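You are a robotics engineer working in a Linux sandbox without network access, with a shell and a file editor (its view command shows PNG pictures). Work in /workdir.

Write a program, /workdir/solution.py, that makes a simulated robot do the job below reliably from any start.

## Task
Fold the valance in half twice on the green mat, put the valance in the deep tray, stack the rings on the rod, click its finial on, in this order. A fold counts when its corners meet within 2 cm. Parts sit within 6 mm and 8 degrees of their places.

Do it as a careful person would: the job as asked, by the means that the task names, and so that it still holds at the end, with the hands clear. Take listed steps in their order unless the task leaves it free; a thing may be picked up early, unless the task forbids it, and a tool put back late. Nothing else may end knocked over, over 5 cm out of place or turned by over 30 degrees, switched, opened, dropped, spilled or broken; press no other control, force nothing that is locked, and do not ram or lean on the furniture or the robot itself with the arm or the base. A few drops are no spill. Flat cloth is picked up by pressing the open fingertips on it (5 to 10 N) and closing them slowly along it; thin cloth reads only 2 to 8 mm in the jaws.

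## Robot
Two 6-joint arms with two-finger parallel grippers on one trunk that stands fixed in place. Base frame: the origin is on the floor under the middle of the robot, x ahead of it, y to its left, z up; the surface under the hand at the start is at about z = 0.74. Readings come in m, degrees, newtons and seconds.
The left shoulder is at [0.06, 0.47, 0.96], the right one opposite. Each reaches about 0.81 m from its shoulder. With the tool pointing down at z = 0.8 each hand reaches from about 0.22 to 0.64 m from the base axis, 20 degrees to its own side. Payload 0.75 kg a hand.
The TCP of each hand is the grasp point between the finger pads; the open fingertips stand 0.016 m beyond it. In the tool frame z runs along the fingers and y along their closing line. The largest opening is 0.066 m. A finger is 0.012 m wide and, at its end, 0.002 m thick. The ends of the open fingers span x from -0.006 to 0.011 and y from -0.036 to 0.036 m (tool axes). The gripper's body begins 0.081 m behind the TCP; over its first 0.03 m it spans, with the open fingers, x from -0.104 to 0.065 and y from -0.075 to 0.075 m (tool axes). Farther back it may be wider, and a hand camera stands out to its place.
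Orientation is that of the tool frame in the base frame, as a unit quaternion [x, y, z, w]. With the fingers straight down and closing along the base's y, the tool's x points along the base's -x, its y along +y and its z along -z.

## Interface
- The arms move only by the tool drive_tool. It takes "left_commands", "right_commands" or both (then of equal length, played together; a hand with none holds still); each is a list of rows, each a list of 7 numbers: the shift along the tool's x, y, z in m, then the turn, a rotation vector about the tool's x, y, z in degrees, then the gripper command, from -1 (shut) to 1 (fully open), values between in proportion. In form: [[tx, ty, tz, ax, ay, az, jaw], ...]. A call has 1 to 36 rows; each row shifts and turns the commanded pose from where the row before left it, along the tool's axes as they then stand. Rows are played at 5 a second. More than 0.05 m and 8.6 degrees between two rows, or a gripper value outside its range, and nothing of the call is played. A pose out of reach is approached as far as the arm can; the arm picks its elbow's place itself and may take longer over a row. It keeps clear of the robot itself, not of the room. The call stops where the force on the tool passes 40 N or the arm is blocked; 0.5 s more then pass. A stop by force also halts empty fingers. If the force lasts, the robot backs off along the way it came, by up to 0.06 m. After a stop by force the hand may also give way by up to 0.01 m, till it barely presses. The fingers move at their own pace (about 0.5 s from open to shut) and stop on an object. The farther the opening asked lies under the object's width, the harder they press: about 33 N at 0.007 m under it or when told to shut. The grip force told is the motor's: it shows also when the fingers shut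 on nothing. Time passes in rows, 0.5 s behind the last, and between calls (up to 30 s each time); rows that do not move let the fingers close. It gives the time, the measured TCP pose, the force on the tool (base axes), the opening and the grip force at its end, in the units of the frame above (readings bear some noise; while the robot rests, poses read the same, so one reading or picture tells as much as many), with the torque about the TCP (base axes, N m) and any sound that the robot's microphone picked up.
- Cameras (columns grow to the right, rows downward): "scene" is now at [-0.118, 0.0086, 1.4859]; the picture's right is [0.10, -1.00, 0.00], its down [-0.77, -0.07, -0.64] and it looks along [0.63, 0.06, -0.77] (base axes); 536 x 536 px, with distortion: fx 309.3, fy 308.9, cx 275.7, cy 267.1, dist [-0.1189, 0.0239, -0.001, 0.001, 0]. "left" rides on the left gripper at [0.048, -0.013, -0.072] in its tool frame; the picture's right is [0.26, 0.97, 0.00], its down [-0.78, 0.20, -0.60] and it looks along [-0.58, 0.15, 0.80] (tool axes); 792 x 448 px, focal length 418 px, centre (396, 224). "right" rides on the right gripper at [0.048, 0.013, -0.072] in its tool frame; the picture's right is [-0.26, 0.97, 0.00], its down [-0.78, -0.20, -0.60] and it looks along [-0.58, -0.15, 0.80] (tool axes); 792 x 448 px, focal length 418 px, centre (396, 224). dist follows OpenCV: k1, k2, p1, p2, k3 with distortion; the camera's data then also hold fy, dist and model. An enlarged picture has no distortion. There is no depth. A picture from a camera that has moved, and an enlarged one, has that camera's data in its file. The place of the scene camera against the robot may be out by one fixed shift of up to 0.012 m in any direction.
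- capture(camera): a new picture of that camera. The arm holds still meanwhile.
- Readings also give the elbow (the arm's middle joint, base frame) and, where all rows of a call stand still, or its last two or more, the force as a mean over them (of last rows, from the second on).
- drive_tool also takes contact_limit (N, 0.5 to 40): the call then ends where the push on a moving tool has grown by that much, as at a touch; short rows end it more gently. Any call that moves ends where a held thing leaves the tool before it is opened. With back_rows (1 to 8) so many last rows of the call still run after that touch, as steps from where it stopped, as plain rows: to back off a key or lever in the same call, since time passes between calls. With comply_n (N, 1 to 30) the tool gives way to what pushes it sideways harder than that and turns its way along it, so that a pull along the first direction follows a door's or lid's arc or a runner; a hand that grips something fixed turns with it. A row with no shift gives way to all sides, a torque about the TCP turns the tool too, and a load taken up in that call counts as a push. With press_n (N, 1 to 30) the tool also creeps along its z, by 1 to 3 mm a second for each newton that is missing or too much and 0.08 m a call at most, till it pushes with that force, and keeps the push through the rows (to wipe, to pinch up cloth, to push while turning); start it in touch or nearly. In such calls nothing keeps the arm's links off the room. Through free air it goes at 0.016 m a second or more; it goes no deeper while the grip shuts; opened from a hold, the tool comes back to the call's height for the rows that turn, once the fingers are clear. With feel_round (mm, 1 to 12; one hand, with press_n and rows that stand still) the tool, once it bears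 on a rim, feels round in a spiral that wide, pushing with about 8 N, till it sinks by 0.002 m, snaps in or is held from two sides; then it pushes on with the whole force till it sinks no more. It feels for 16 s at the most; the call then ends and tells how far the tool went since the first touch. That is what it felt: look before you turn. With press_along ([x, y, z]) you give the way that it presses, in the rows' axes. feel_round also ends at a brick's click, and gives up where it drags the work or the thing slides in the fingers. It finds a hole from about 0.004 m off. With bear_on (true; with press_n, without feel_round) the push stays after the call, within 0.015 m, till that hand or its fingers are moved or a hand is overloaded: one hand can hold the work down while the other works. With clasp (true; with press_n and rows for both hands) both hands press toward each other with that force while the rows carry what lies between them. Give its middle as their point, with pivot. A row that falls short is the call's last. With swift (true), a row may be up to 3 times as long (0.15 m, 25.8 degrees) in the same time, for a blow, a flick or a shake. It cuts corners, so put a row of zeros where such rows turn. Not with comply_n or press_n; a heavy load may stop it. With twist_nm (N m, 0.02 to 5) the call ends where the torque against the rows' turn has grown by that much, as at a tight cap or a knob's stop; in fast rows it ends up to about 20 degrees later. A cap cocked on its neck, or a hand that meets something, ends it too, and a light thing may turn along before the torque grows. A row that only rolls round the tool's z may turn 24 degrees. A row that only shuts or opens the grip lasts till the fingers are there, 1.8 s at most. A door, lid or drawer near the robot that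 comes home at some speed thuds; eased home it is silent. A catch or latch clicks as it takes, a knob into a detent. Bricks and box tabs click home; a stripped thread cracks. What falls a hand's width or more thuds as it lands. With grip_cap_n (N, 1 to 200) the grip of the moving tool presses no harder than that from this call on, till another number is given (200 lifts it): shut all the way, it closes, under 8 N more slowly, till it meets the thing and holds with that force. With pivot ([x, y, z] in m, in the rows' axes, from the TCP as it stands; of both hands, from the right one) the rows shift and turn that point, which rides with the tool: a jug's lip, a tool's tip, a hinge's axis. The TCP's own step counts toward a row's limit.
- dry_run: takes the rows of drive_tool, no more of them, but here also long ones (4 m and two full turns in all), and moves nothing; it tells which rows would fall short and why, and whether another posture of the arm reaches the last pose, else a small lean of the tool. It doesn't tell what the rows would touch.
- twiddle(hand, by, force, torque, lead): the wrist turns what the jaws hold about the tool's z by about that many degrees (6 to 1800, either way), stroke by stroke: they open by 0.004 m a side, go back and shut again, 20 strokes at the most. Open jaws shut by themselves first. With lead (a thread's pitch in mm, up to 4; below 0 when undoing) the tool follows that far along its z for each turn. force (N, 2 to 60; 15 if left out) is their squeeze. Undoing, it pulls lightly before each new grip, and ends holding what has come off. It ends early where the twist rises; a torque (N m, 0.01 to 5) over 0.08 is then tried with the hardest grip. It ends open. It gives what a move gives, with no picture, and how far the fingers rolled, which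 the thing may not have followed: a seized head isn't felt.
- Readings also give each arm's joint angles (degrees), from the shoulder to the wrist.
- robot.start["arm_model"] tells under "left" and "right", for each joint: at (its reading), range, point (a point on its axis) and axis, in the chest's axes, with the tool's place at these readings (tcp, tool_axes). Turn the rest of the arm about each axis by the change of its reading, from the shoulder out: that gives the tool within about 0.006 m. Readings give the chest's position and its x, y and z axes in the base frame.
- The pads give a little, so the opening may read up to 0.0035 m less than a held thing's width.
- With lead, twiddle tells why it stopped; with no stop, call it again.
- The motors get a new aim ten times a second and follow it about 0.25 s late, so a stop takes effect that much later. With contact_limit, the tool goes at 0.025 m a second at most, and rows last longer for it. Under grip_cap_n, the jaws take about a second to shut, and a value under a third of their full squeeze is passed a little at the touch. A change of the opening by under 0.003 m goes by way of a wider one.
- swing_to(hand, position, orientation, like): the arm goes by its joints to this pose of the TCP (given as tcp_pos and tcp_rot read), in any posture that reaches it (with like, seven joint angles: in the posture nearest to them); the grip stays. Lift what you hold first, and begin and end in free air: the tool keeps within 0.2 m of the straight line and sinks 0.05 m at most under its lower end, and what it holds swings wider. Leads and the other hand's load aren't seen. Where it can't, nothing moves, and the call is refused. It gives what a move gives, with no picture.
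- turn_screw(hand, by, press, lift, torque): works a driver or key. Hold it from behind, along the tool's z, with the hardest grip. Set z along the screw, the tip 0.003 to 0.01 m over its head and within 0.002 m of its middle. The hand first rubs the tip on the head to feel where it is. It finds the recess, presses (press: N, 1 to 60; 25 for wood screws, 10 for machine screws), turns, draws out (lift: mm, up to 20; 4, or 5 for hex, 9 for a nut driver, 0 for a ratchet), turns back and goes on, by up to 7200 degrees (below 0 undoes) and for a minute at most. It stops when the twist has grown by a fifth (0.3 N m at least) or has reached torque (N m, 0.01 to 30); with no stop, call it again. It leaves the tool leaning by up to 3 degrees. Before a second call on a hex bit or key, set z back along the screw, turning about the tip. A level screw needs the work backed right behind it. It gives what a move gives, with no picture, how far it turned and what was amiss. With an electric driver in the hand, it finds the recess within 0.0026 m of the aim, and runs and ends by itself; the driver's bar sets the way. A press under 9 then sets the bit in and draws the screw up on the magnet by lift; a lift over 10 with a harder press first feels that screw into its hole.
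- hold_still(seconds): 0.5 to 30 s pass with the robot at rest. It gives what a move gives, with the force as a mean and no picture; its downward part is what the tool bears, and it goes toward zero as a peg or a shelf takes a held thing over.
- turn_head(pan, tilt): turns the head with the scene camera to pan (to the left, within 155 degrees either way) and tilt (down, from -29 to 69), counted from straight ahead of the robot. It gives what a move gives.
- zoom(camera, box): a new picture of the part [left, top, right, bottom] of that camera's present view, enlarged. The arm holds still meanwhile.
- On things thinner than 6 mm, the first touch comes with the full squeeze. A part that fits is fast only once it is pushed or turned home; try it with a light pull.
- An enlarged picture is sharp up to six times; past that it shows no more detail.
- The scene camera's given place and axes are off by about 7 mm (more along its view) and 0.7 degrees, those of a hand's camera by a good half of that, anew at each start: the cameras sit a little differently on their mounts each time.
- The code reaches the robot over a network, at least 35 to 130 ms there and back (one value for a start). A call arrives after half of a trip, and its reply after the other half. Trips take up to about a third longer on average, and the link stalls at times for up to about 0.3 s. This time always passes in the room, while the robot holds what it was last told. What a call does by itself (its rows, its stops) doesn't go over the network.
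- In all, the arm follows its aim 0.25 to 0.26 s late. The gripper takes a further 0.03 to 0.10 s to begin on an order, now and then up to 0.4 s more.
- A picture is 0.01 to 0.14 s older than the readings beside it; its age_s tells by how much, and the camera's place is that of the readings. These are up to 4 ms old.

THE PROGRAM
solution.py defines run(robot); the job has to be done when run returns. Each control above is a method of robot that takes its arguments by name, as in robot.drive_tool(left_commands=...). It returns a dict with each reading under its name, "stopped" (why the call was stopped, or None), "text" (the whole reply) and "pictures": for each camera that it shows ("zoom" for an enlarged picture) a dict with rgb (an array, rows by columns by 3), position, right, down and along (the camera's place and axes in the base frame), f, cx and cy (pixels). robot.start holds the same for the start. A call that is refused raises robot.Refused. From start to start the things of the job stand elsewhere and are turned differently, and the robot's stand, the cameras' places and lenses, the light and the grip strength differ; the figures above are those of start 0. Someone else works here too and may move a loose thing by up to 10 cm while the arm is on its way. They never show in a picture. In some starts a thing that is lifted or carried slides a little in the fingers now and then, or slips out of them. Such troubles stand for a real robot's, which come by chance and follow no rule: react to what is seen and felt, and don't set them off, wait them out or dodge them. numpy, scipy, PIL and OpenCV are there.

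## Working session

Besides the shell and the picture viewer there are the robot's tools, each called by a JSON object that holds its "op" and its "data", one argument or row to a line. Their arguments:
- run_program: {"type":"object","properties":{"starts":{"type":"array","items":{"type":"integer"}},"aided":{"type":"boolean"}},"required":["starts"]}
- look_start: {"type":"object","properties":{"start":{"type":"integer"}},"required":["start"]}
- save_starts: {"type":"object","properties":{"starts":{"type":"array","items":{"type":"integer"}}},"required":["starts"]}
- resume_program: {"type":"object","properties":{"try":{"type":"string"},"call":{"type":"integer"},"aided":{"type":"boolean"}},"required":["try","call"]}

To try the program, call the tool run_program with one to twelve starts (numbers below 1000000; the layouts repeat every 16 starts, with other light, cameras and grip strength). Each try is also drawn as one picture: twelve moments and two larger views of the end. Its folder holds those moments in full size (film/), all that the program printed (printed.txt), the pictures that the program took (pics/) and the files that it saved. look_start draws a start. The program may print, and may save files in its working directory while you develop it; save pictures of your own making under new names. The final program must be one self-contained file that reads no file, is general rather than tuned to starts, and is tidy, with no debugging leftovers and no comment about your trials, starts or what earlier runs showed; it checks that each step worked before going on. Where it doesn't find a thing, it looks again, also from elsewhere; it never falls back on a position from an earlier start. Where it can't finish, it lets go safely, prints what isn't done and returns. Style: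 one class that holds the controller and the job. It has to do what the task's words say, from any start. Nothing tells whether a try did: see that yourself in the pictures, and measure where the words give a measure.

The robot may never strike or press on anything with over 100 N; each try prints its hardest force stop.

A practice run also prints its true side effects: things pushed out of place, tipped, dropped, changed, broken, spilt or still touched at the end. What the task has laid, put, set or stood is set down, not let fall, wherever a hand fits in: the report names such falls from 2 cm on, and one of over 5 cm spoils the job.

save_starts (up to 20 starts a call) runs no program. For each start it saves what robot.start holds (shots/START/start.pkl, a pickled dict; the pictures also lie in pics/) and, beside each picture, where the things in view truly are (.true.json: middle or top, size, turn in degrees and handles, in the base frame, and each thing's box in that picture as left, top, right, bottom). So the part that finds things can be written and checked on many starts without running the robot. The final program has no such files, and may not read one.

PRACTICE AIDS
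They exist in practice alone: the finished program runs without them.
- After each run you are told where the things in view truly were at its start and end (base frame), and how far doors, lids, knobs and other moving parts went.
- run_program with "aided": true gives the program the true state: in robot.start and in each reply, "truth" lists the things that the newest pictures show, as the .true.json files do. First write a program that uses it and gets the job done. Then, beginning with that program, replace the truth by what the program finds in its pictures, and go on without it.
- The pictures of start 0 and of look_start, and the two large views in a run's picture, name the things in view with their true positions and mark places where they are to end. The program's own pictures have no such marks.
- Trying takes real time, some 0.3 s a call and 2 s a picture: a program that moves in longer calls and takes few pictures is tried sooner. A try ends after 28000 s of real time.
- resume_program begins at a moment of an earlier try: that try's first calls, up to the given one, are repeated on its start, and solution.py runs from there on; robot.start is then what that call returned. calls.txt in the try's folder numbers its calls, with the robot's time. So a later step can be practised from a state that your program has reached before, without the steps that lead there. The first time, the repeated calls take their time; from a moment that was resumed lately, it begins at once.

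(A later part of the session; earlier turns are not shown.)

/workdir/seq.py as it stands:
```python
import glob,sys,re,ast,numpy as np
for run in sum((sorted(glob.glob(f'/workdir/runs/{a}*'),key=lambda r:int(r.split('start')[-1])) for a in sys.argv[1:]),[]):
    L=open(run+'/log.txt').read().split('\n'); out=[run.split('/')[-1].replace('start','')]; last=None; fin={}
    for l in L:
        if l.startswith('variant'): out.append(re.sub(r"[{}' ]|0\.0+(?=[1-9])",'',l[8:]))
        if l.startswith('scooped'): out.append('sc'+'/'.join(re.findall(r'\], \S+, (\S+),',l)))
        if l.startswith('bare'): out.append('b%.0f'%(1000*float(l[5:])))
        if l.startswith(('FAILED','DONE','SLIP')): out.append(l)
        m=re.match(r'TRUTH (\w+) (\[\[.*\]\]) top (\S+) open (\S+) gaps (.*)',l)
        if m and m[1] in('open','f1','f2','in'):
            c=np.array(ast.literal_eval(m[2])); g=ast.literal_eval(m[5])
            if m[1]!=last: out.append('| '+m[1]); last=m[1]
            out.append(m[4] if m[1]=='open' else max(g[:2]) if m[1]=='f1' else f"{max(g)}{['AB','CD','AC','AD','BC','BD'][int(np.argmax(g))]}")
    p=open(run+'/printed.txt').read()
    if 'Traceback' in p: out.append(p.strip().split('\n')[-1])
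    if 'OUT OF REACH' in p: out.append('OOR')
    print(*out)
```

```bash
cd /workdir; python3 st2.py 109; python3 seq.py 109 | cut -c1-220
```

```text
         f1 B-A D-C       | dressed          | f2 B C D less A          | dressed                  | tray                     | dressed
109_436     3  14  -4 -17 |   4  10   0 -12 |   2  -3  -3   3   0 -14 |   2  -2  -3   4  -1  -9 |   2 -13   0  -5   0 -21 |   2 -12  -1  -2   2 -11
109_437     .   .   .   . |   .   .   .   . |   .   .   .   .   .   . |   .   .   .   .   .   . |   .   .   .   .   .   . |   .   .   .   .   .   .
109_438     3  15  -3 -19 |   9   4   5  -8 |   8   8  -7  12   9   9 |   8   7  -8  11   6   9 |  10   2   2   8  17   6 |   9   1   1   7  12   4
109_439     2  14  -1 -17 |   5   8   3 -11 |   7   5   4  13  18   8 |   6   4   4  12  11   6 |   9   3  10  14  10  -6 |   8   3  10  15  10   0
109_440     3  13  -1 -16 |   5   9   3 -12 |  -2 -12 -12  -6  -6 -22 |  -3 -12 -12  -4  -7 -17 |  -1 -17  -7 -11  -6 -28 |  -1 -16  -6  -7   0 -13
109_441     9  10  -3 -14 |   9   8  -1 -12 |   9   4   4  12  14  10 |  10   4   4  12   6   5 |  11   3  10  12   9  -4 |  11   3  10  12   9  -4
109_442     4  11  -2 -14 |   5   5   2  -9 |   .   .   .   .   .   . |   .   .   .   .   .   . |   .   .   .   .   .   . |   .   .   .   .   .   .
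109_443     2  12  -4 -18 |   5   7   1 -11 |   7   4   5   9  17   7 |   7   4   5  10   7   2 |  10   3  11   8   7 -10 |  10   3  11   9   9  -1
109_444     7   9  -5 -14 |   9   5  -2  -9 |  -2 -14  -8  -8  -8 -26 |  -2 -13  -8  -7  -5 -14 |   1 -17  -2  -9  -2 -24 |   1 -17  -1  -7   2 -14
109_445     2  13  -2 -17 |   5   7   4 -10 |   4   6   1  12  17  10 |   4   6  -4   9   7   6 |   8   5   4  12  13   2 |   8   5   4  12  13   2
109_446     3  12  -3 -16 |   5   5   1  -8 |   7   5   1   9  11   5 |   7   5   1   9  11   5 |   8   2   5  10   7  -6 |   8   2   5  10   8  -1
109_447     6  12  -2 -16 |   9   5   3  -8 | -13   3 -16  11   1  12 | -13   4 -17  11  -1  12 |  -9  -4 -11   4   6   2 |  -9  -4 -11   4   6   2
median      3  12  -3 -16 |   5   7   2 -10 |   6   4  -1  10  10   8 |   5   4  -4  10   6   5 |   8   2   3   8   7  -6 |   8   2   2   8   8  -1
mad         1   1   1   1 |   0   3   1   3 |   4   2   8   3  11   4 |   4   2   9   3   7   5 |   4   3   9   6   7  12 |   4   4   8   6   4   4
109_436 | open 0.6 0.95 | f1 18 18 16 12 b13 | f2 17CD 17CD 16CD 16CD 13CD 13CD sc6.1/3.5 | in 22AD 22AD 19AD 18AD 14AD DONE
109_437 | open 0.6 SLIP 0.29 FAILED it found no way there; nothing moved OOR
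109_438 | open 0.6 0.91 | f1 20 20 18 17 11 b13 | f2 19CD 19CD 18CD 17CD 17CD sc6.1/3.1 | in 21AD 21AD 16AD DONE
109_439 | open 0.6 0.99 | f1 17 17 14 12 b13 SLIP | f2 22AD 22AD 15AD 15AD sc10.6/4.6 | in 21CD 21CD 18AC DONE OOR
109_440 | open 0.6 0.92 | f1 17 17 13 b13 | f2 25AD 25AD 23AD 21AD 21AD 21AD 21AD sc5.3/5.3 | in 30AD 30AD 26AD 24AD 17AB DONE
109_441 | open 0.6 0.91 | f1 15 15 14 12 b11 | f2 19AD 19AD 13AC 13AC sc9.3/4.1 | in 16CD 16CD DONE
109_442 | open 0.6 0.98 | f1 14 14 10 b11 SLIP | open 0.15 FAILED it found no way there; nothing moved OOR
109_443 | open 0.6 0.9 | f1 19 19 11 b11 | f2 22AD 22AD 13AC 13AC sc10.1/5.9 | in 19CD 19CD 15AC DONE
109_444 | open 0.6 0.91 | f1 16 16 14 10 b11 | f2 28AD 28AD 22AD 21AD 21AD 17AD 17AD sc4.6/4.9 | in 26AD 26AD 17AB DONE
109_445 | open 0.6 0.92 | f1 17 17 13 11 b12 | f2 23AD 23AD 13AD 13AD sc5.8/5.8 | in 15AD 15AD DONE
109_446 | open 0.6 0.99 | f1 17 17 9 b12 | f2 16AD 16AD 16AD sc8.0/4.1 | in 16CD 16CD 12CD DONE
109_447 | open 0.6 0.92 | f1 16 16 15 12 10 b10 | f2 20AC 20AC 21AC 21AC sc5.4/2.4 | in 18CD 18CD DONE
```

```bash
cd /workdir; for s in 437 439 442; do echo == $s; grep -B5 -m1 SLIP runs/109_start$s/log.txt | sed -E 's/err .* gap/gap/; s/; the comm.*//' | cut -c1-260; done; for s in 436 438 439 440 441 443 444 445 446 447; do echo $s $(grep -A4 '^bare' runs/109_start$s/log.txt | grep -m1 pinched | sed 's/#.* t=[0-9]* //' | cut -c1-110) $(grep 'TRUTH f1' runs/109_start$s/log.txt | tail -1| cut -c10-78); done
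```

```text
== 437
corners [[335.0, -234.0], [624.0, 10.0], [554.0, 256.0], [264.0, 40.0]]
CHECKPOINT foldsNone call 23 t 18.8
pinched #28 t=43 [('l', [456.0, 3.0, 2.0], 5.1, 2.4, 7.7), ('r', [361.0, -200.0, 2.0], 10.5, 8.8, 11.6)]
STOP #29 t=44 l n=4 at [457.3   3.4  56.6] gap 2.4 8.0  stopped in row 4 (right hand): the held thing left the tool
STOP #29 t=44 r n=4 at [ 357.9 -199.    50.3] gap 0.0 13.0  stopped in row 4 (right hand): the held thing left the tool
SLIP
== 439
bare 0.013
pinched #70 t=130 [('r', [279.0, 43.0, 1.0], 10.8, 2.7, 9.2), ('l', [508.0, 31.0, 3.0], 6.1, 2.3, 8.1)]
STOP #74 t=141 l n=17 at [507.4  20.2  13.2] gap 2.3 8.1  
STOP #74 t=141 r n=17 at [278.   22.4  15.5] gap 2.3 8.5  
    TEXT ["right hand out of reach, approached as far as the arm can: row 17 (row 17: the arm would meet the robot's body; short by 0.005 m and 0.0 degrees)"]
SLIP
== 442
CHECKPOINT dressed1 call 58 t 98.2
bare 0.011
pinched #63 t=111 [('r', [260.0, 58.0, 1.0], 3.4, 1.9, 9.4), ('l', [489.0, 49.0, 2.0], 3.7, 2.4, 9.3)]
STOP #66 t=116 l n=13 at [485.6 198.9 194. ] gap 2.4 7.6  stopped in row 9 (right hand): the held thing left the tool
STOP #66 t=116 r n=13 at [256.9 201.6 185.6] gap 0.0 25.0  stopped in row 9 (right hand): the held thing left the tool
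SLIP
436 pinched [('r', [264.0, 43.0, -0.0], 4.5, 2.6, 8.7), ('l', [490.0, 34.0, 3.0], 4.6, 2.3, 16.3)] [[267, -145, 3], [271, -135, 1], [276, 219, 1], [276, 207, 4]] top 0.
438 pinched [('r', [280.0, 63.0, 2.0], 0.8, 2.4, 8.9), ('l', [508.0, 46.0, 4.0], 0.9, 4.8, 6.0)] [[274, -123, 1], [283, -119, 1], [292, 236, 1], [297, 228, 6]] top 0.
439 pinched [('r', [279.0, 43.0, 1.0], 10.8, 2.7, 9.2), ('l', [508.0, 31.0, 3.0], 6.1, 2.3, 8.1)] [[285, -146, 4], [290, -138, 1], [293, 216, 1], [296, 205, 6]] top 0.
440 pinched [('r', [261.0, 45.0, -0.0], 6.4, 1.9, 8.6), ('l', [488.0, 31.0, 2.0], 4.9, 2.2, 7.9)] [[266, -146, 3], [271, -137, 1], [271, 217, 2], [274, 205, 6]] top 0.
441 pinched [('r', [265.0, 40.0, -1.0], 4.5, 2.6, 9.0), ('l', [494.0, 30.0, 2.0], 5.2, 3.8, 10.4)] [[270, -147, 2], [279, -139, 1], [276, 216, 1], [275, 204, 4]] top 0.
443 pinched [('r', [264.0, 46.0, 1.0], 3.5, 2.5, 8.9), ('l', [491.0, 32.0, 3.0], 4.8, 2.3, 8.4)] [[264, -143, 4], [269, -136, 1], [274, 220, 1], [275, 209, 4]] top 0.
444 pinched [('r', [264.0, 40.0, -0.0], 7.6, 2.4, 9.5), ('l', [492.0, 30.0, 3.0], 5.0, 3.2, 9.5)] [[267, -148, 2], [276, -143, 1], [276, 213, 1], [274, 204, 6]] top 0.
445 pinched [('r', [263.0, 50.0, 1.0], 5.6, 2.5, 8.6), ('l', [493.0, 36.0, 3.0], 5.2, 2.2, 8.1)] [[266, -139, 4], [271, -132, 1], [275, 223, 1], [279, 213, 4]] top 0.
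446 pinched [('r', [263.0, 46.0, 2.0], 7.7, 2.5, 8.7), ('l', [490.0, 30.0, 2.0], 4.9, 2.4, 8.6)] [[266, -142, 3], [271, -137, 1], [274, 217, 1], [275, 209, 4]] top 0.
447 pinched [('r', [265.0, 37.0, 0.0], 10.6, 2.7, 9.0), ('l', [495.0, 29.0, 3.0], 6.3, 4.8, 9.1)] [[269, -149, 1], [278, -144, 1], [273, 211, 1], [276, 203, 4]] top 0.
```

```bash
cd /workdir; wc -l src/*; cat src/60_cloth.py
```

```text
   79 src/00_head.py
   55 src/10_geom.py
  117 src/20_cam.py
   91 src/30_arm.py
  143 src/40_move.py
   66 src/50_look.py
  117 src/53_locate.py
  147 src/55_find.py
  291 src/60_cloth.py
  299 src/70_rings.py
   37 src/80_job.py
 1442 total

    # ------------------------------------------------------------------ handling cloth

    def across(self, hand, point, closing, height):
        """A pose at the point whose fingers close along this direction, leaning outward as needed."""
        ahead = self.left_of(closing)
        ahead = ahead * np.sign(ahead @ (point - self.shoulder[hand][:2]))
        pose = self.downward(self.at(point, height), self.yaw_of(ahead))
        return self.reachable(hand, pose, -pose[:3, 1])

    def has_cloth(self, hand):
        return self.state[hand + "_finger_gap"] > 0.0008

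    def come_down(self, poses, gap):
        """Bring the open hands down on these poses from above."""
        self.travel({hand: self.reachable(hand, self.shifted(pose, 0.1 * UP)) for hand, pose in poses.items()}, gap)
        self.move({hand: self.reachable(hand, self.shifted(pose, 0.03 * UP)) for hand, pose in poses.items()}, grip_cap_n=200)
        self.move(poses, speed=0.05)

    def rise(self, hands, height=0.1):
        """Take the hands straight up, to this height at least."""
        lifts = {hand: max(MAT_Z + height - self.goal[hand][2, 3], 0) * UP for hand in hands}
        self.move({hand: self.reachable(hand, self.shifted(self.goal[hand], lift)) for hand, lift in lifts.items()}, speed=0.12)
        for hand in hands:
            self.anchor(hand)

    def pinch(self, poses, gap=0.04, tries=3):
        """Pleat up the cloth between the fingers at both hands' poses; a hand that gets none tries farther in and lower."""
        middle = np.mean([pose[:3, 3] for pose in poses.values()], axis=0)
        for _ in range(tries):
            self.come_down(poses, gap)
            if not self.grip(poses, 0.003, 6):
                self.grip(poses, 0.003, 2)
            self.grip(poses, 0.0, 3, grip_cap_n=8)
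            self.st('pinched',poses)
            poses = {hand: self.shifted(pose, 0.002 * self.unit(middle - pose[:3, 3]) - 0.001 * UP)
                     for hand, pose in poses.items() if not self.has_cloth(hand)}
            if not poses:
                return
            self.rise(poses, 0.05)
        raise Slipped

    def scoop(self, holds, reach=0.032):
        """Slide one finger under a folded edge while the other comes over it; holds are (edge, way inward, yaw)."""
        def pose(hand, gap):
            edge, inward, yaw = holds[hand]
            tilt = np.radians(16 if hand == "left" else 23)
            axes = self.turn(tilt * np.cross(np.r_[inward, 0], UP)) @ self.downward(UP, yaw)[:3, :3]
            closing = axes[:, 1] * np.sign(axes[:2, 1] @ inward)
            lower = self.at(edge + (reach - 0.002 - 0.09 * gap - gap * np.cos(tilt)) * inward, 0.002 * np.sin(tilt))
            lean = closing * np.sign(np.cross(lower - self.shoulder[hand], UP) @ closing)
            return self.reachable(hand, self.pose(lower + gap / 2 * closing, axes), lean)

        gaps = np.linspace(reach + 0.002, 0.006, 8)
        self.come_down({hand: pose(hand, gaps[0]) for hand in holds}, gaps[0])
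        if not self.play({hand: [(pose(hand, gap), gap) for gap in gaps[1:]] for hand in holds}):
            self.play({hand: [(pose(hand, gaps[-1]), gaps[-1])] * 2 for hand in holds})
        self.grip(holds, 0.0, 3, grip_cap_n=12)
        self.st('scooped')
        if not all(map(self.has_cloth, holds)):
            raise Slipped

    def take_hold(self, stretch=0.0):
        """Note how the two hands hold the cloth, to carry it as on a bar.  Gives the bar's middle and direction."""
        left, right = (self.goal[hand][:2, 3] for hand in HANDS)
        heading = self.yaw_of(left - right) - 90
        self.span = np.linalg.norm(left - right) + stretch
        self.hold = {hand: self.turn(-np.radians(heading) * UP) @ self.goal[hand][:3, :3] for hand in HANDS}
        return (left + right) / 2, heading

    def bar(self, heading, stations):
        """The hands' paths that take the bar, square to the heading, through (x, y, height) stations."""
        paths = {}
        for hand, side in zip(HANDS, (1, -1)):
            axes = self.turn(np.radians(heading) * UP) @ self.hold[hand]
            offset = side * self.span / 2 * self.left_of(self.heading(heading))
            paths[hand] = [self.reachable(hand, self.pose(self.at(offset + (x, y), height), axes)) for x, y, height in stations]
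        return paths

    def carry(self, heading, stations, speed=0.12, rest=0):
        if not self.move(self.bar(heading, stations), speed, rest=rest) or not all(map(self.has_cloth, HANDS)):
            raise Slipped
        for hand in HANDS:
            self.anchor(hand)

    def lay(self, heading, start, path, gap, sweep, speed=0.1):
        """Hang the cloth, lay it down along a path of (distance from start, height), and sweep the open fingers out of it."""
        stations = [(*(start + distance * self.heading(heading)), height) for distance, height in path + sweep]
        self.carry(heading, stations[:1], rest=4)
        self.carry(heading, stations[1:len(path)], speed)
        self.grip(HANDS, gap, 2)
        self.move(self.bar(heading, stations[len(path):]), speed=0.1)
        self.park(*HANDS)

    # ------------------------------------------------------------------ the valance

    def see_tray(self):
        """The deep tray's middle and the direction of its long side."""
        for centre, size in (((0.43, -0.28), 0.6), ((0.5, -0.2), 1.1)):
            tray = self.find_tray(self.scene_view(self.at(centre, 0), size), "deep tray", np.array(centre))
            if tray is not None:
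                return tray
        raise Failed("the deep tray is not to be seen")

    def choose_lane(self):
        """Where to fold: where both hands reach, left of the deep tray and beyond the mat's near edge."""
        centre, yaw = self.see_tray()
        left = centre[1] + np.abs(self.heading(yaw)[::-1]) @ DEEP_TRAY[:2] / 2
        self.lane = max(0.035, left + VALANCE[1] / 2 + 0.015)
        rgb, places = self.top_view(self.scene_view(self.at((0.3, 0), 0), 0.5), (0.3, 0), 0.4, pixel=0.002)
        self.near = max(0.25, places[self.is_mat(rgb).mean(axis=1) > 0.3, 0, 0].min(initial=0.3) + 0.018)
        self.note('lane',self.lane,self.near)

    def open_out(self, outline):
        """Hang the valance by the ends of a short edge and lay it down flat."""
        flap = None if self.hangs else self.flap_holds(outline)
        holds = flap or self.edge_holds(outline, 0.01 if self.count_folds(outline) == 0 else 0.028)
        self.pinch({"left": self.across("left", *holds["left"], 0.002 if flap else -PRESS),
                    "right": self.across("right", *holds["right"], -PRESS)}, 0.036)
        self.rise(HANDS, 0.08)
        self.hangs += 1
        self.hold = {hand: self.downward(UP, yaw)[:3, :3] for hand, yaw in zip(HANDS, (-90, 90))}
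        for heading, x, height, slack in ((-30 if flap else 0, 0.4, 0.25, 0.085), (0, 0.3, 0.48, 0.072)):
            self.span = VALANCE[1] - slack
            self.carry(heading, [(x, self.lane, height)], 0.2)
        self.span = VALANCE[1] - 0.062
        path = [(-0.06, 0.5), (-0.04, 0.46), (0.055, 0.385), (0.275, 0.17), (0.385, 0.06), (0.42, 0.03)]
        self.lay(0, np.array([0.275, self.lane]), path, 0.024, [(0.425, 0.07), (0.33, 0.15)], 0.15)

    def fold_first(self, outline):
        """Lift the valance by the middles of its long edges, so that it hangs double, and lay it down so."""
        self.learn_corner(outline)
        corners = self.corners(outline)
        edges = {hand: self.along(outline, corners[index], way, VALANCE[0] / 2)
                 for hand, index, way in (("left", 3, -1), ("right", 0, 1))}
        self.pinch({hand: self.across(hand, point + 0.016 * inward, self.left_of(inward), -PRESS)
                    for hand, (point, inward) in edges.items()})
        middle, _ = self.take_hold(0.004)
        for back, height in ((0.015, 0.1), (0.065, 0.27)):
            self.carry(0, [(middle[0] - back, self.lane, height)], 0.15)
        path = [(-0.025, 0.255), (-0.015, 0.236), (0.05, 0.208), (0.122, 0.159), (0.2, 0.076), (0.235, 0.017), (0.245, 0.008)]
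        self.lay(0, np.array([self.near, self.lane]), path, 0.024, [(0.28, 0.02), (0.28, 0.1)], 0.12)

    def stroke(self, hand, point, closing, height, shift):
        """Touch the cloth with the fingertips and draw it along."""
        pose = self.across(hand, point, closing, height)
        self.come_down({hand: pose}, 0.012)
        self.move({hand: self.shifted(pose, np.r_[shift, 0])}, speed=0.02, rest=1)
        self.rise([hand])
        self.park(hand)

    def dress(self, hand, outline, floor, folds):
        """Draw the top layer's corner toward the others by light strokes.  Gives the outline and how far the corners lie apart."""
        touch, stalls, before = TOUCH[folds], 0, None
        for strokes in range(8):
            outline = self.see_cloth((outline.min(axis=0) + outline.max(axis=0)) / 2, FOLDED[folds].max() + 0.16, floor + 0.003)
            origin, ways, top, nearest, leftmost = self.see_corners(outline, FOLDED[folds], floor + TOUCH[folds] + 0.002)
            loose = np.hypot(np.linalg.norm([nearest - top, leftmost - top], axis=1), (0.003 * folds, 0.004)).max()
            apart = max(loose, np.linalg.norm(nearest - leftmost))
            if before is not None and before[0] - loose < 0.001:
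                stalls += 1
                touch += 0.001 if np.linalg.norm(origin + top @ ways - before[1]) > 0.004 else -0.0015
            if folds == 1:
                excess = np.maximum(top - (0.011, 0.008), 0)
                way, length = (0.6 * excess[1], 0) - excess, 1.3 * np.linalg.norm(excess) + 0.003
                done = np.linalg.norm(excess) < 0.0028 or (stalls > 1 and apart < 0.017)
            else:
                way = (nearest + leftmost) / 2 + (0.002, 0) - top
                length = min(loose - 0.009, np.linalg.norm(way))
                done = loose < 0.015 + 0.0007 * strokes or length < 0.004
            self.note('top', folds, top * 1000, nearest * 1000, leftmost * 1000, np.array([loose, np.linalg.norm(nearest - leftmost), touch]) * 1000, False, stalls)
            if done or strokes == 7:
                return outline, apart
            before = loose, origin + top @ ways
            self.stroke(hand, origin + (top + (0.027, 0.021)) @ ways, ways[1], floor + touch,
                        np.clip(length, 0.006, 0.014) * self.unit(way) @ ways)

    def fold_second(self, outline):
        """Lift the double valance by the middles of its crease and of its lower layer's free edge, and lay it to the left."""
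        near, inward, far = self.middles(outline)
        bare, ahead = self.bare_strip(near, inward), self.unit(far - near)
        self.note('bare', bare)
        near = near + 0.005 * self.left_of(inward) + (bare - 0.0135) / 2 * inward
        self.pinch({"right": self.downward(self.at(near, -0.003), self.yaw_of(-inward)),
                    "left": self.across("left", far - 0.018 * ahead, self.left_of(ahead), -PRESS)}, tries=1)
        middle, heading = self.take_hold(0.002)
        self.carry(heading, [(*middle, 0.08)])
        self.carry(-90, [(*middle, 0.2)])
        self.hold["right"] = self.turn((0, np.radians(28), 0)) @ self.hold["right"]   # trailing fingers keep the halves level
        path = [(-0.025, 0.188), (-0.005, 0.17), (0.048, 0.15), (0.102, 0.115), (0.16, 0.055), (0.184, 0.012)]
        self.lay(-90, np.array([middle[0], self.lane + 0.17]), path, 0.028, [(0.214, 0.025), (0.214, 0.1)])

    def fold_valance(self):
        """Take the valance on from whatever state it is seen in, till it lies folded twice.

        A poor first fold is hung out again; twice over, since the cloth's bias wants the same face up.
        """
        for _ in range(14):
            outline = self.see_cloth((0.5, self.lane), 0.7)
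            folds = self.count_folds(outline)
            self.checkpoint(f'folds{folds}')
            if folds:
                outline, apart = self.dress("left", outline, 0, folds)
                self.checkpoint(f'dressed{folds}')
                if folds == 2:
                    return
                if apart > MEET or self.bare_strip(*self.middles(outline)[:2]) < 0.008:
                    folds = None
            elif self.hangs and self.hangs % 2 == 0:
                folds = None
            try:
                {None: self.open_out, 0: self.fold_first, 1: self.fold_second}[folds](outline)
            except Slipped:
                self.note('SLIP')
                self.let_go()
        raise Failed("the valance would not lie folded")

    def slide_tray(self, place, yaw):
        """Slide the deep tray there by its left wall.  Gives its middle and direction before and after."""
        def wall(middle, direction, height):
            point = middle + (DEEP_TRAY[1] - TRAY_RIM) / 2 * self.left_of(self.heading(direction))
            return self.downward(self.at(point, height), direction, 10)

        tray, first = self.see_tray(), None
        for _ in range(4):
            self.travel({"right": self.reachable("right", wall(*tray, 0.1))}, 0.02)
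            held = self.move({"right": [wall(*tray, height) for height in (0.05, 0.019)]}, speed=0.08)
            if held:
                self.grip(["right"], 0.0, 3, grip_cap_n=200)
                held = abs(self.state["right_finger_gap"] - TRAY_RIM) < 0.0025
            self.st('wall',['right'])
            if held:
                self.move({"right": wall(place, yaw, 0.019)}, speed=0.1, rest=2)
            self.grip(["right"], 0.018, 2)
            self.rise(["right"])
            self.park("right")
            taken, tray = tray, self.see_tray()
            if held and first is None:
                first = taken[0] + tray[0] - place, taken[1]
            self.note('tray',taken[0]*1000,taken[1],tray[0]*1000,tray[1])
            if first is not None and np.linalg.norm(tray[0] - place) < 0.012 and abs(tray[1] - yaw) < 4:
                return first, tray
        raise Failed("the deep tray could not be slid")

    def drag_in(self, outline, tray):
        """Take the folded valance by its crease and drag it low over the tray's wall, which keeps the layers together."""
        (x, y), yaw = tray
        corners = self.corners(outline)
        inward = self.left_of(self.unit(corners[1] - corners[0]))
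        length = np.linalg.norm(corners[1] - corners[0])
        self.scoop({hand: (self.along(outline, corners[0], 1, distance)[0], inward, self.yaw_of(way * self.left_of(inward)))
                    for hand, distance, way in (("left", 0.032, 1), ("right", length - 0.026, -1))})
        middle, heading = self.take_hold()
        self.hold = {hand: self.downward(UP, own)[:3, :3] for hand, own in zip(HANDS, (90, -90))}
        self.carry(heading, [(*middle, 0.045)], 0.08)
        path = (0.12, 0.055), (0.06, 0.055), (0.0, 0.05), (-0.045, 0.035), (-0.068, 0.019)
        self.carry(87 + yaw, [(x + 0.008, y + side, height) for side, height in path], 0.08)
        self.grip(HANDS, 0.024, 2)
        self.move(self.bar(87 + yaw, [(x + 0.008, y - 0.076, height) for height in (0.04, 0.1)]), speed=0.1)
        self.park(*HANDS)

    def lies_in(self, outline, tray):
        offsets = (outline - tray[0]) @ self.turn(np.radians(tray[1]) * UP)[:2, :2]
        return (np.abs(offsets) < DEEP_TRAY[:2] / 2).all()

    def put_in_tray(self):
        """Draw the tray up to the folded valance, put that in, and slide the tray back."""
        outline = self.see_cloth((0.4, self.lane + 0.08), 0.5)
        corners = self.corners(outline)
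        self.tray_home, tray = self.slide_tray((corners[0] + corners[1]) / 2 + (0.01, -0.039 - DEEP_TRAY[1] / 2), 0)
        for _ in range(3):
            try:
                self.drag_in(outline, tray)
            except Slipped:
                self.note('SLIP')
                self.let_go()
            self.checkpoint('dragged')
            outline = self.see_cloth(tray[0], 0.4, TRAY_FLOOR + 0.003)
            if self.lies_in(outline, tray) or self.count_folds(outline) != 2:
                break
        if not self.lies_in(outline, tray) or self.count_folds(outline) != 2:
            raise Failed("the valance does not lie folded in the tray")
        apart = self.dress("right", outline, TRAY_FLOOR, 2)[1]
        self.return_tray()
        if apart > MEET:
            print(f"Not done: the corners of the valance lie {100 * apart:.1f} cm apart in the tray.")

    def return_tray(self):
        home, self.tray_home = self.tray_home, None
        if home is not None:
            self.slide_tray(*home)
```

```bash
cd /workdir; cat src/00_head* src/80_job*; cat cloth.py; cat mk.sh; cat dev.py; cat build.py
```

```text
"""Open out and fold a valance, lay it in the deep tray, stack the rings on the rod, click the finial on.

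All places are kept in the frame of the cutting mat, whose printed grid serves to correct the
cameras and, through the hand cameras, the arms.  Poses are 4 x 4 matrices; a hand's pose is that
of the point between its fingertips.
"""
import contextlib

import cv2
import numpy as np
from scipy import ndimage
from scipy.optimize import least_squares
from scipy.spatial.transform import Rotation

HANDS = ("left", "right")
UP = np.array([0.0, 0.0, 1.0])
MAT_Z = 0.74
MAT_RGB = np.array([85.0, 122.0, 88.0], np.float32)   # pictures are balanced to give the mat this colour
GRID = 0.05
MAX_GAP = 0.066
TIP = np.array([0.003, 0.0, 0.016])   # middle of the fingertips in the tool frame
PRESS = 0.002                         # how far below the surface the fingertips are sent, for 5 to 10 N
REACH = 0.578                         # shoulder to wrist, with the elbow still a little bent
WRIST_BEND = np.radians(119)
SIGHTS = ((0.34, 0.18, 0.19, 10, 0), (0.56, 0.17, 0.15, -25, 25), (0.56, 0.3, 0.16, -70, 0),   # x, y, height, yaw and lean
          (0.42, 0.4, 0.15, -110, 0), (0.3, 0.3, 0.15, -45, -12), (0.45, 0.25, 0.15, -20, 10),  # from which to see the grid
          (0.6, 0.35, 0.15, -30, 20), (0.36, 0.2, 0.15, -60, 0))

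VALANCE = np.array([0.477, 0.347])
FOLDED = {1: np.array([0.24, 0.349]), 2: np.array([0.235, 0.167])}   # the top layer's size, by number of folds
TOUCH = {1: 0.0025, 2: 0.006}         # height of fingertips that draw along the top layer only
MEET = 0.02                           # corners this close have met
RUMPLED = 0.96                        # part of its length that a rumpled edge spans
DEEP_TRAY = np.array([0.30, 0.24, 0.03])
RING_TRAY = np.array([0.21, 0.15, 0.009])
TRAY_FLOOR, TRAY_RIM = 0.005, 0.005
RING_RADIUS, RING_HEIGHT = 0.021, 0.0105
BASE_RADIUS, BASE_HEIGHT = 0.040, 0.0155
SHAFT_RADIUS, SHAFT_TOP, PEG_TOP = 0.0113, 0.078, 0.089
FINIAL = ((0.015, 0), (0.0167, 0.003), (0.017, 0.018), (0.0132, 0.027), (0.006, 0.031))   # radius and height
PARTS = {"ring": (RING_RADIUS, RING_HEIGHT / 2, 0.0008),   # radius, its height, and that of the fingertips
         "finial": (0.0165, 0.014, 0.0055)}
LIKE_ENOUGH = {"ring": 0.55, "finial": 0.5, "rod": 0.55, "deep tray": 0.8, "ring tray": 0.8}


class Failed(Exception):
    """A step could not be finished."""


class Slipped(Exception):
    """The cloth is not, or no longer, in both hands."""


class Job:
    def __init__(self, robot):
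        self.robot = robot
        self.state = robot.start
        self.phase = None                                  # where the grid's lines lie
        self.scene_error = np.eye(4)
        self.gains = {}
        self.hangs = 0                                     # how often the valance has been hung out, which turns it over
        self.stacked = 0
        self.misses = []                                   # places where a part has been tried for
        self.carried = None                                # the part in the left hand, and where it was taken
        self.tray_home = None                              # where the deep tray belongs, while it is drawn up
        self.shoulder, self.links = {}, {}
        for hand in HANDS:
            model = robot.start["arm_model"][hand]
            points = np.array([model["point"][i] for i in (1, 3, 5)] + [model["tcp"]])
            self.shoulder[hand] = points[0] + robot.start["chest position"]
            self.links[hand] = np.linalg.norm(np.diff(points, axis=0), axis=1)
        self.errors = {hand: np.zeros(19) for hand in HANDS}
        self.sightings = {hand: [] for hand in HANDS}
        self.tip_pixels = {}
        self.command = {hand: self.reading(hand) for hand in HANDS}
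        self.goal = {hand: self.where(hand) for hand in HANDS}
        self.adrift = set(HANDS)                           # hands whose command isn't known exactly
        self.gap = {hand: MAX_GAP for hand in HANDS}


    # ------------------------------------------------------------------ the job

    def let_go(self):
        """Set down what the hands hold, open them and take them clear."""
        if self.carried is not None:
            self.put_back()
        lowered = {}
        for hand in HANDS:
            x, y, height = self.goal[hand][:3, 3] - MAT_Z * UP
            if self.gap[hand] == 0 and self.has_cloth(hand) and height > 0.06:
                pose = self.pose(self.at((min(x + height, 0.6), y), 0.04), self.goal[hand][:3, :3])
                lowered[hand] = self.reachable(hand, pose)
        if lowered:
            self.move(lowered, speed=0.12)
        self.grip([hand for hand in HANDS if self.gap[hand] < 0.028] or HANDS, 0.028, 2)
        self.rise(HANDS, 0.15)
        self.park(*HANDS)

    def run(self):
        steps = [("fold the valance twice", (self.calibrate, self.choose_lane, self.fold_valance)),
                 ("put the valance in the deep tray", (self.put_in_tray,)),
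                 ("stack the rings on the rod", (self.stack_rings,)),
                 ("click the finial on", (self.click_finial,))]
        try:
            while steps:
                for action in steps[0][1]:
                    action()
                    self.checkpoint(action.__name__)
                steps.pop(0)
            self.note('DONE')
        except (Failed, self.robot.Refused) as error:
            print(f"Not done: {', '.join(name for name, _ in steps)} ({error}).")
            self.note('FAILED',error)
            for tidy_up in (self.let_go, self.return_tray):
                with contextlib.suppress(Failed, self.robot.Refused):
                    tidy_up()
class T(Dev):
    def stack_rings(self): pass
    def click_finial(self): pass
def run(robot):
    T(Spy(robot)).run()
#!/bin/bash
# mk.sh exp.py : development build
cd /workdir; cat src/[0-8]*.py dev.py $1 > solution.py; python3 -m py_compile solution.py

# ---- development harness
import pickle, time, os
np.set_printoptions(precision=1, suppress=True, linewidth=200)
class Spy:
    def __init__(s, r, n=0): s.r=r; s.n=n; s.start=r.start; s.Refused=r.Refused; s.last=r.start
    def __getattr__(s, k):
        f=getattr(s.r,k)
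        def g(**kw):
            s.n+=1; s.last=f(**kw); return s.last
        return g
class Dev(Job):
    verbose=False
    def play(self, steps, **o):
        ok=super().play(steps, **o)
        if self.verbose or not ok:
            for h in steps:
                w=self.where(h); g=[p for p,_ in steps[h] if p is not None]; g=g[-1] if g else w
                self.note(f"{'' if ok else 'STOP '}#{self.robot.n} t={self.state['t']:.0f} {h[0]} n={len(steps[h])} at",(w[:3,3]-[0,0,MAT_Z])*1000,'err',(w-g)[:3,3]*1000,np.degrees(self.turn_of(w[:3,:3]@g[:3,:3].T)),'F',self.state[h+'_contact_force'],f"gap {self.state[h+'_finger_gap']*1000:.1f} {self.state[h+'_grasp_force']}",o or '',self.state['stopped'] or '')
        extra=[l for l in self.state['text'].split('\n') if not l.startswith(('t:','left_','right_','chest','head pan','left joints allow','right joints allow','stops so far','stopped in'))]
        if extra: self.note('    TEXT',extra)
        if 'out of reach' in self.state['text']: print('OUT OF REACH',self.robot.n)
        return ok
    def checkpoint(self,name):
        d={k:v for k,v in self.__dict__.items() if k not in('robot',)}
        d['_n']=self.robot.n
        name+='' if not os.path.exists(f'ck_{name}.pkl') else f'_{self.robot.n}'
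        pickle.dump(d,open(f'ck_{name}.pkl','wb')); self.note('CHECKPOINT',name,'call',self.robot.n,'t',self.state['t'])
    @classmethod
    def restore(cls,robot,path):
        d=pickle.load(open(path,'rb')); j=cls.__new__(cls); j.robot=Spy(robot,d.pop('_n')); j.__dict__.update(d); return j
    def resync(self):
        self.state=self.robot.start
        for h in HANDS:
            self.command[h]=self.reading(h); self.goal[h]=self.where(h); self.gap[h]=self.state[h+'_finger_gap']; self.adrift.add(h); self.anchor(h)
    def truth(self,name='valance'):
        return [t for t in self.robot.last.get('truth',[]) if t['name']==name]
    def off(self):
        return np.r_[(self.phase-[0.002,0.0275]+0.025)%0.05-0.025,0]
    def tc(self,label=''):
        t=self.truth()
        if not t: return None
        c=np.array(t[0]['own_corners'])+self.off(); d=lambda a,b:round(np.linalg.norm(c[a]-c[b])*1000)
        self.note('TRUTH',label,((c-[0,0,MAT_Z])*1000).round().astype(int).tolist(),'top',t[0]['top_z'],'open',t[0].get('lies_open'),'gaps',[d(*p) for p in((0,1),(2,3),(0,2),(0,3),(1,2),(1,3))])
        return c
    def keep(self,name,v):
        cv2.imwrite(f's{self.shots:02d}_{name}.png',np.clip(v['rgb'],0,255).astype(np.uint8)[...,::-1]); pickle.dump((v,self.robot.last.get('truth'),self.off()),open(f's{self.shots:02d}_{name}.pkl','wb'))
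    def snap(self,name,centre=(0.45,0.05),size=0.7,hands=()):
        self.shots=getattr(self,'shots',0)+1
        if size: self.keep(name,self.scene_view(self.at(centre,0),size)); self.tc(name)
        for h in hands: self.keep(name+'_'+h[0],self.hand_view(h,learn=False))
    def scene_view(self,*a):
        self.lastview=super().scene_view(*a); return self.lastview
    def see_cloth(self,centre,size,height=0.003):
        o=super().see_cloth(centre,size,height); self.shots=getattr(self,'shots',0)+1
        pickle.dump((self.lastview,self.robot.last.get('truth'),self.off()),open(f's{self.shots:02d}_cloth.pkl','wb'))
        m=(o.min(0)+o.max(0))/2; S=(o.max(0)-o.min(0)).max()+0.06; px=S/500
        rgb,pl=self.top_view(self.lastview,m,S,height,px); im=np.clip(rgb,0,255).astype(np.uint8)[...,::-1].copy()
        P=lambda p:np.int32(np.round((pl[0,0]-p[...,:2])[...,::-1]/px))
        for p in P(o[::6]): im[p[1],p[0]]=(0,255,255)
        t=self.truth(); lo=t[0]['lies_open'] if t else 0; k=self.count_folds(o)
        c=self.tc('in' if height>0.005 else {None:'open',0:'open',1:'f1',2:'f2'}[k])
        for i,p in enumerate([] if c is None else c): cv2.circle(im,tuple(P(p)),3,[(0,0,255),(255,0,255),(255,128,0),(0,128,255)][i],-1)
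        cv2.imwrite(f's{self.shots:02d}_cloth.png',im); self.note('corners',(self.corners(o)*1000).round().tolist())
        return o
    def report(self):
        for h in HANDS:
            e=self.errors[h]; self.note(h,len(self.sightings[h]),h in self.tip_pixels,np.degrees(e[:6]),e[6:9]*1e3,np.degrees(e[9:11]),e[11:13]*1e3,e[13:16]*1e3,np.degrees(e[16:]))
        self.note('phase',self.phase*1000,'scene',self.head['pose'][:3,:3]@self.scene_error[:3,3]*1000,np.degrees(self.turn_of(self.scene_error[:3,:3])))
    def st(self,l,hands=HANDS):
        self.note(l,f"#{self.robot.n} t={self.state['t']:.0f}",[(h[0],((self.where(h)[:3,3]-[0,0,MAT_Z])*1000).round().tolist(),self.state[h+'_contact_force'][2],round(self.state[h+'_finger_gap']*1000,1),self.state[h+'_grasp_force']) for h in hands])
    def dbg(self,kind,view,hand,held,foot,rod):
        T=lambda n:[np.array(t['centre'])+self.off() for t in self.truth(n)]
        tr=T('curtain ring' if kind=='ring' else 'ball finial'); 
        self.note('aim',kind,'moved in hand',((foot-(hand@held)[:3,3])*1000),'gap',round(self.state['left_finger_gap']*1000,1),end=' ')
        if tr:
            t=max(tr,key=lambda p:p[2]); self.note('err',(foot-t+[0,0,0.005 if kind=='ring' else 0.0155])*1000,'tilt',max(self.truth('curtain ring' if kind=='ring' else 'ball finial'),key=lambda t:t['centre'][2])['tilt'],end=' ')
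        if rod is not None and T('curtain ring rod'): self.note('rod err',(rod-T('curtain ring rod')[0][:2])*1000,end=' ')
        self.note('')
    def dbh(self,kind,view,place):
        f=self.locate(view,kind,place,0.02,self.floor_at(place))
        tr=[np.array(t['centre'])+self.off() for t in self.truth('curtain ring' if kind=='ring' else 'ball finial')]
        if f and tr: self.note('hover',kind,round(f[0][0],2),min((f[0][1]-t[:2] for t in tr),key=np.linalg.norm)*1000)
    def note(self,*a,**k):
        print(*a,**k,file=open('log.txt','a'))
P={}
def variant(*options):
    import fcntl
    with open('/workdir/v/variant.txt','r+') as f:
        fcntl.flock(f,fcntl.LOCK_EX); k=int(f.read()); f.seek(0); f.write(str(k+1))
    print('variant',options[k%len(options)],file=open('log.txt','a')); return options[k%len(options)]
"""Final build: the sources without their development lines."""
import glob,re,ast,sys
lines=[]
for f in sorted(glob.glob('/workdir/src/[0-8]*.py')):
    lines+=[l for l in open(f).read().rstrip('\n').split('\n') if not re.match(r'\s*self\.(note|st|snap|dbg|dbh|checkpoint)\(',l)]+['']
s='\n'.join(lines).rstrip('\n')+'\n\n\ndef run(robot):\n    Job(robot).run()\n'
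s=re.sub(r'\n{3,}(?=    )','\n\n',s)
assert not re.search(r'\bP\[',s)
t=ast.parse(s)
defs=[n.name for n in ast.walk(t) if isinstance(n,ast.FunctionDef)]
print('unused methods',[d for d in defs if d not in('__init__','run') and len(re.findall(r'\b'+d+r'\b',s))<2])
consts=[x.id for n in t.body if isinstance(n,ast.Assign) for x in ast.walk(n.targets[0]) if isinstance(x,ast.Name)]
print('unused constants',[c for c in consts if len(re.findall(r'\b'+c+r'\b',s))<2])
for n in ast.walk(t):
    if isinstance(n,ast.FunctionDef):
        st={x.id for x in ast.walk(n) if isinstance(x,ast.Name) and isinstance(x.ctx,ast.Store)}|{a.arg for a in n.args.args}
        ld={x.id for x in ast.walk(n) if isinstance(x,ast.Name) and isinstance(x.ctx,ast.Load)}
        if st-ld-{'_','self'}: print('unused in',n.name,st-ld-{'_','self'})
missing={a for a in re.findall(r'self\.(\w+)\(',s)}-set(defs); print('missing',missing)
print(len(s.split('\n')),'lines; longest',max(map(len,s.split('\n'))))
open('/workdir/solution.py','w').write(s)
```

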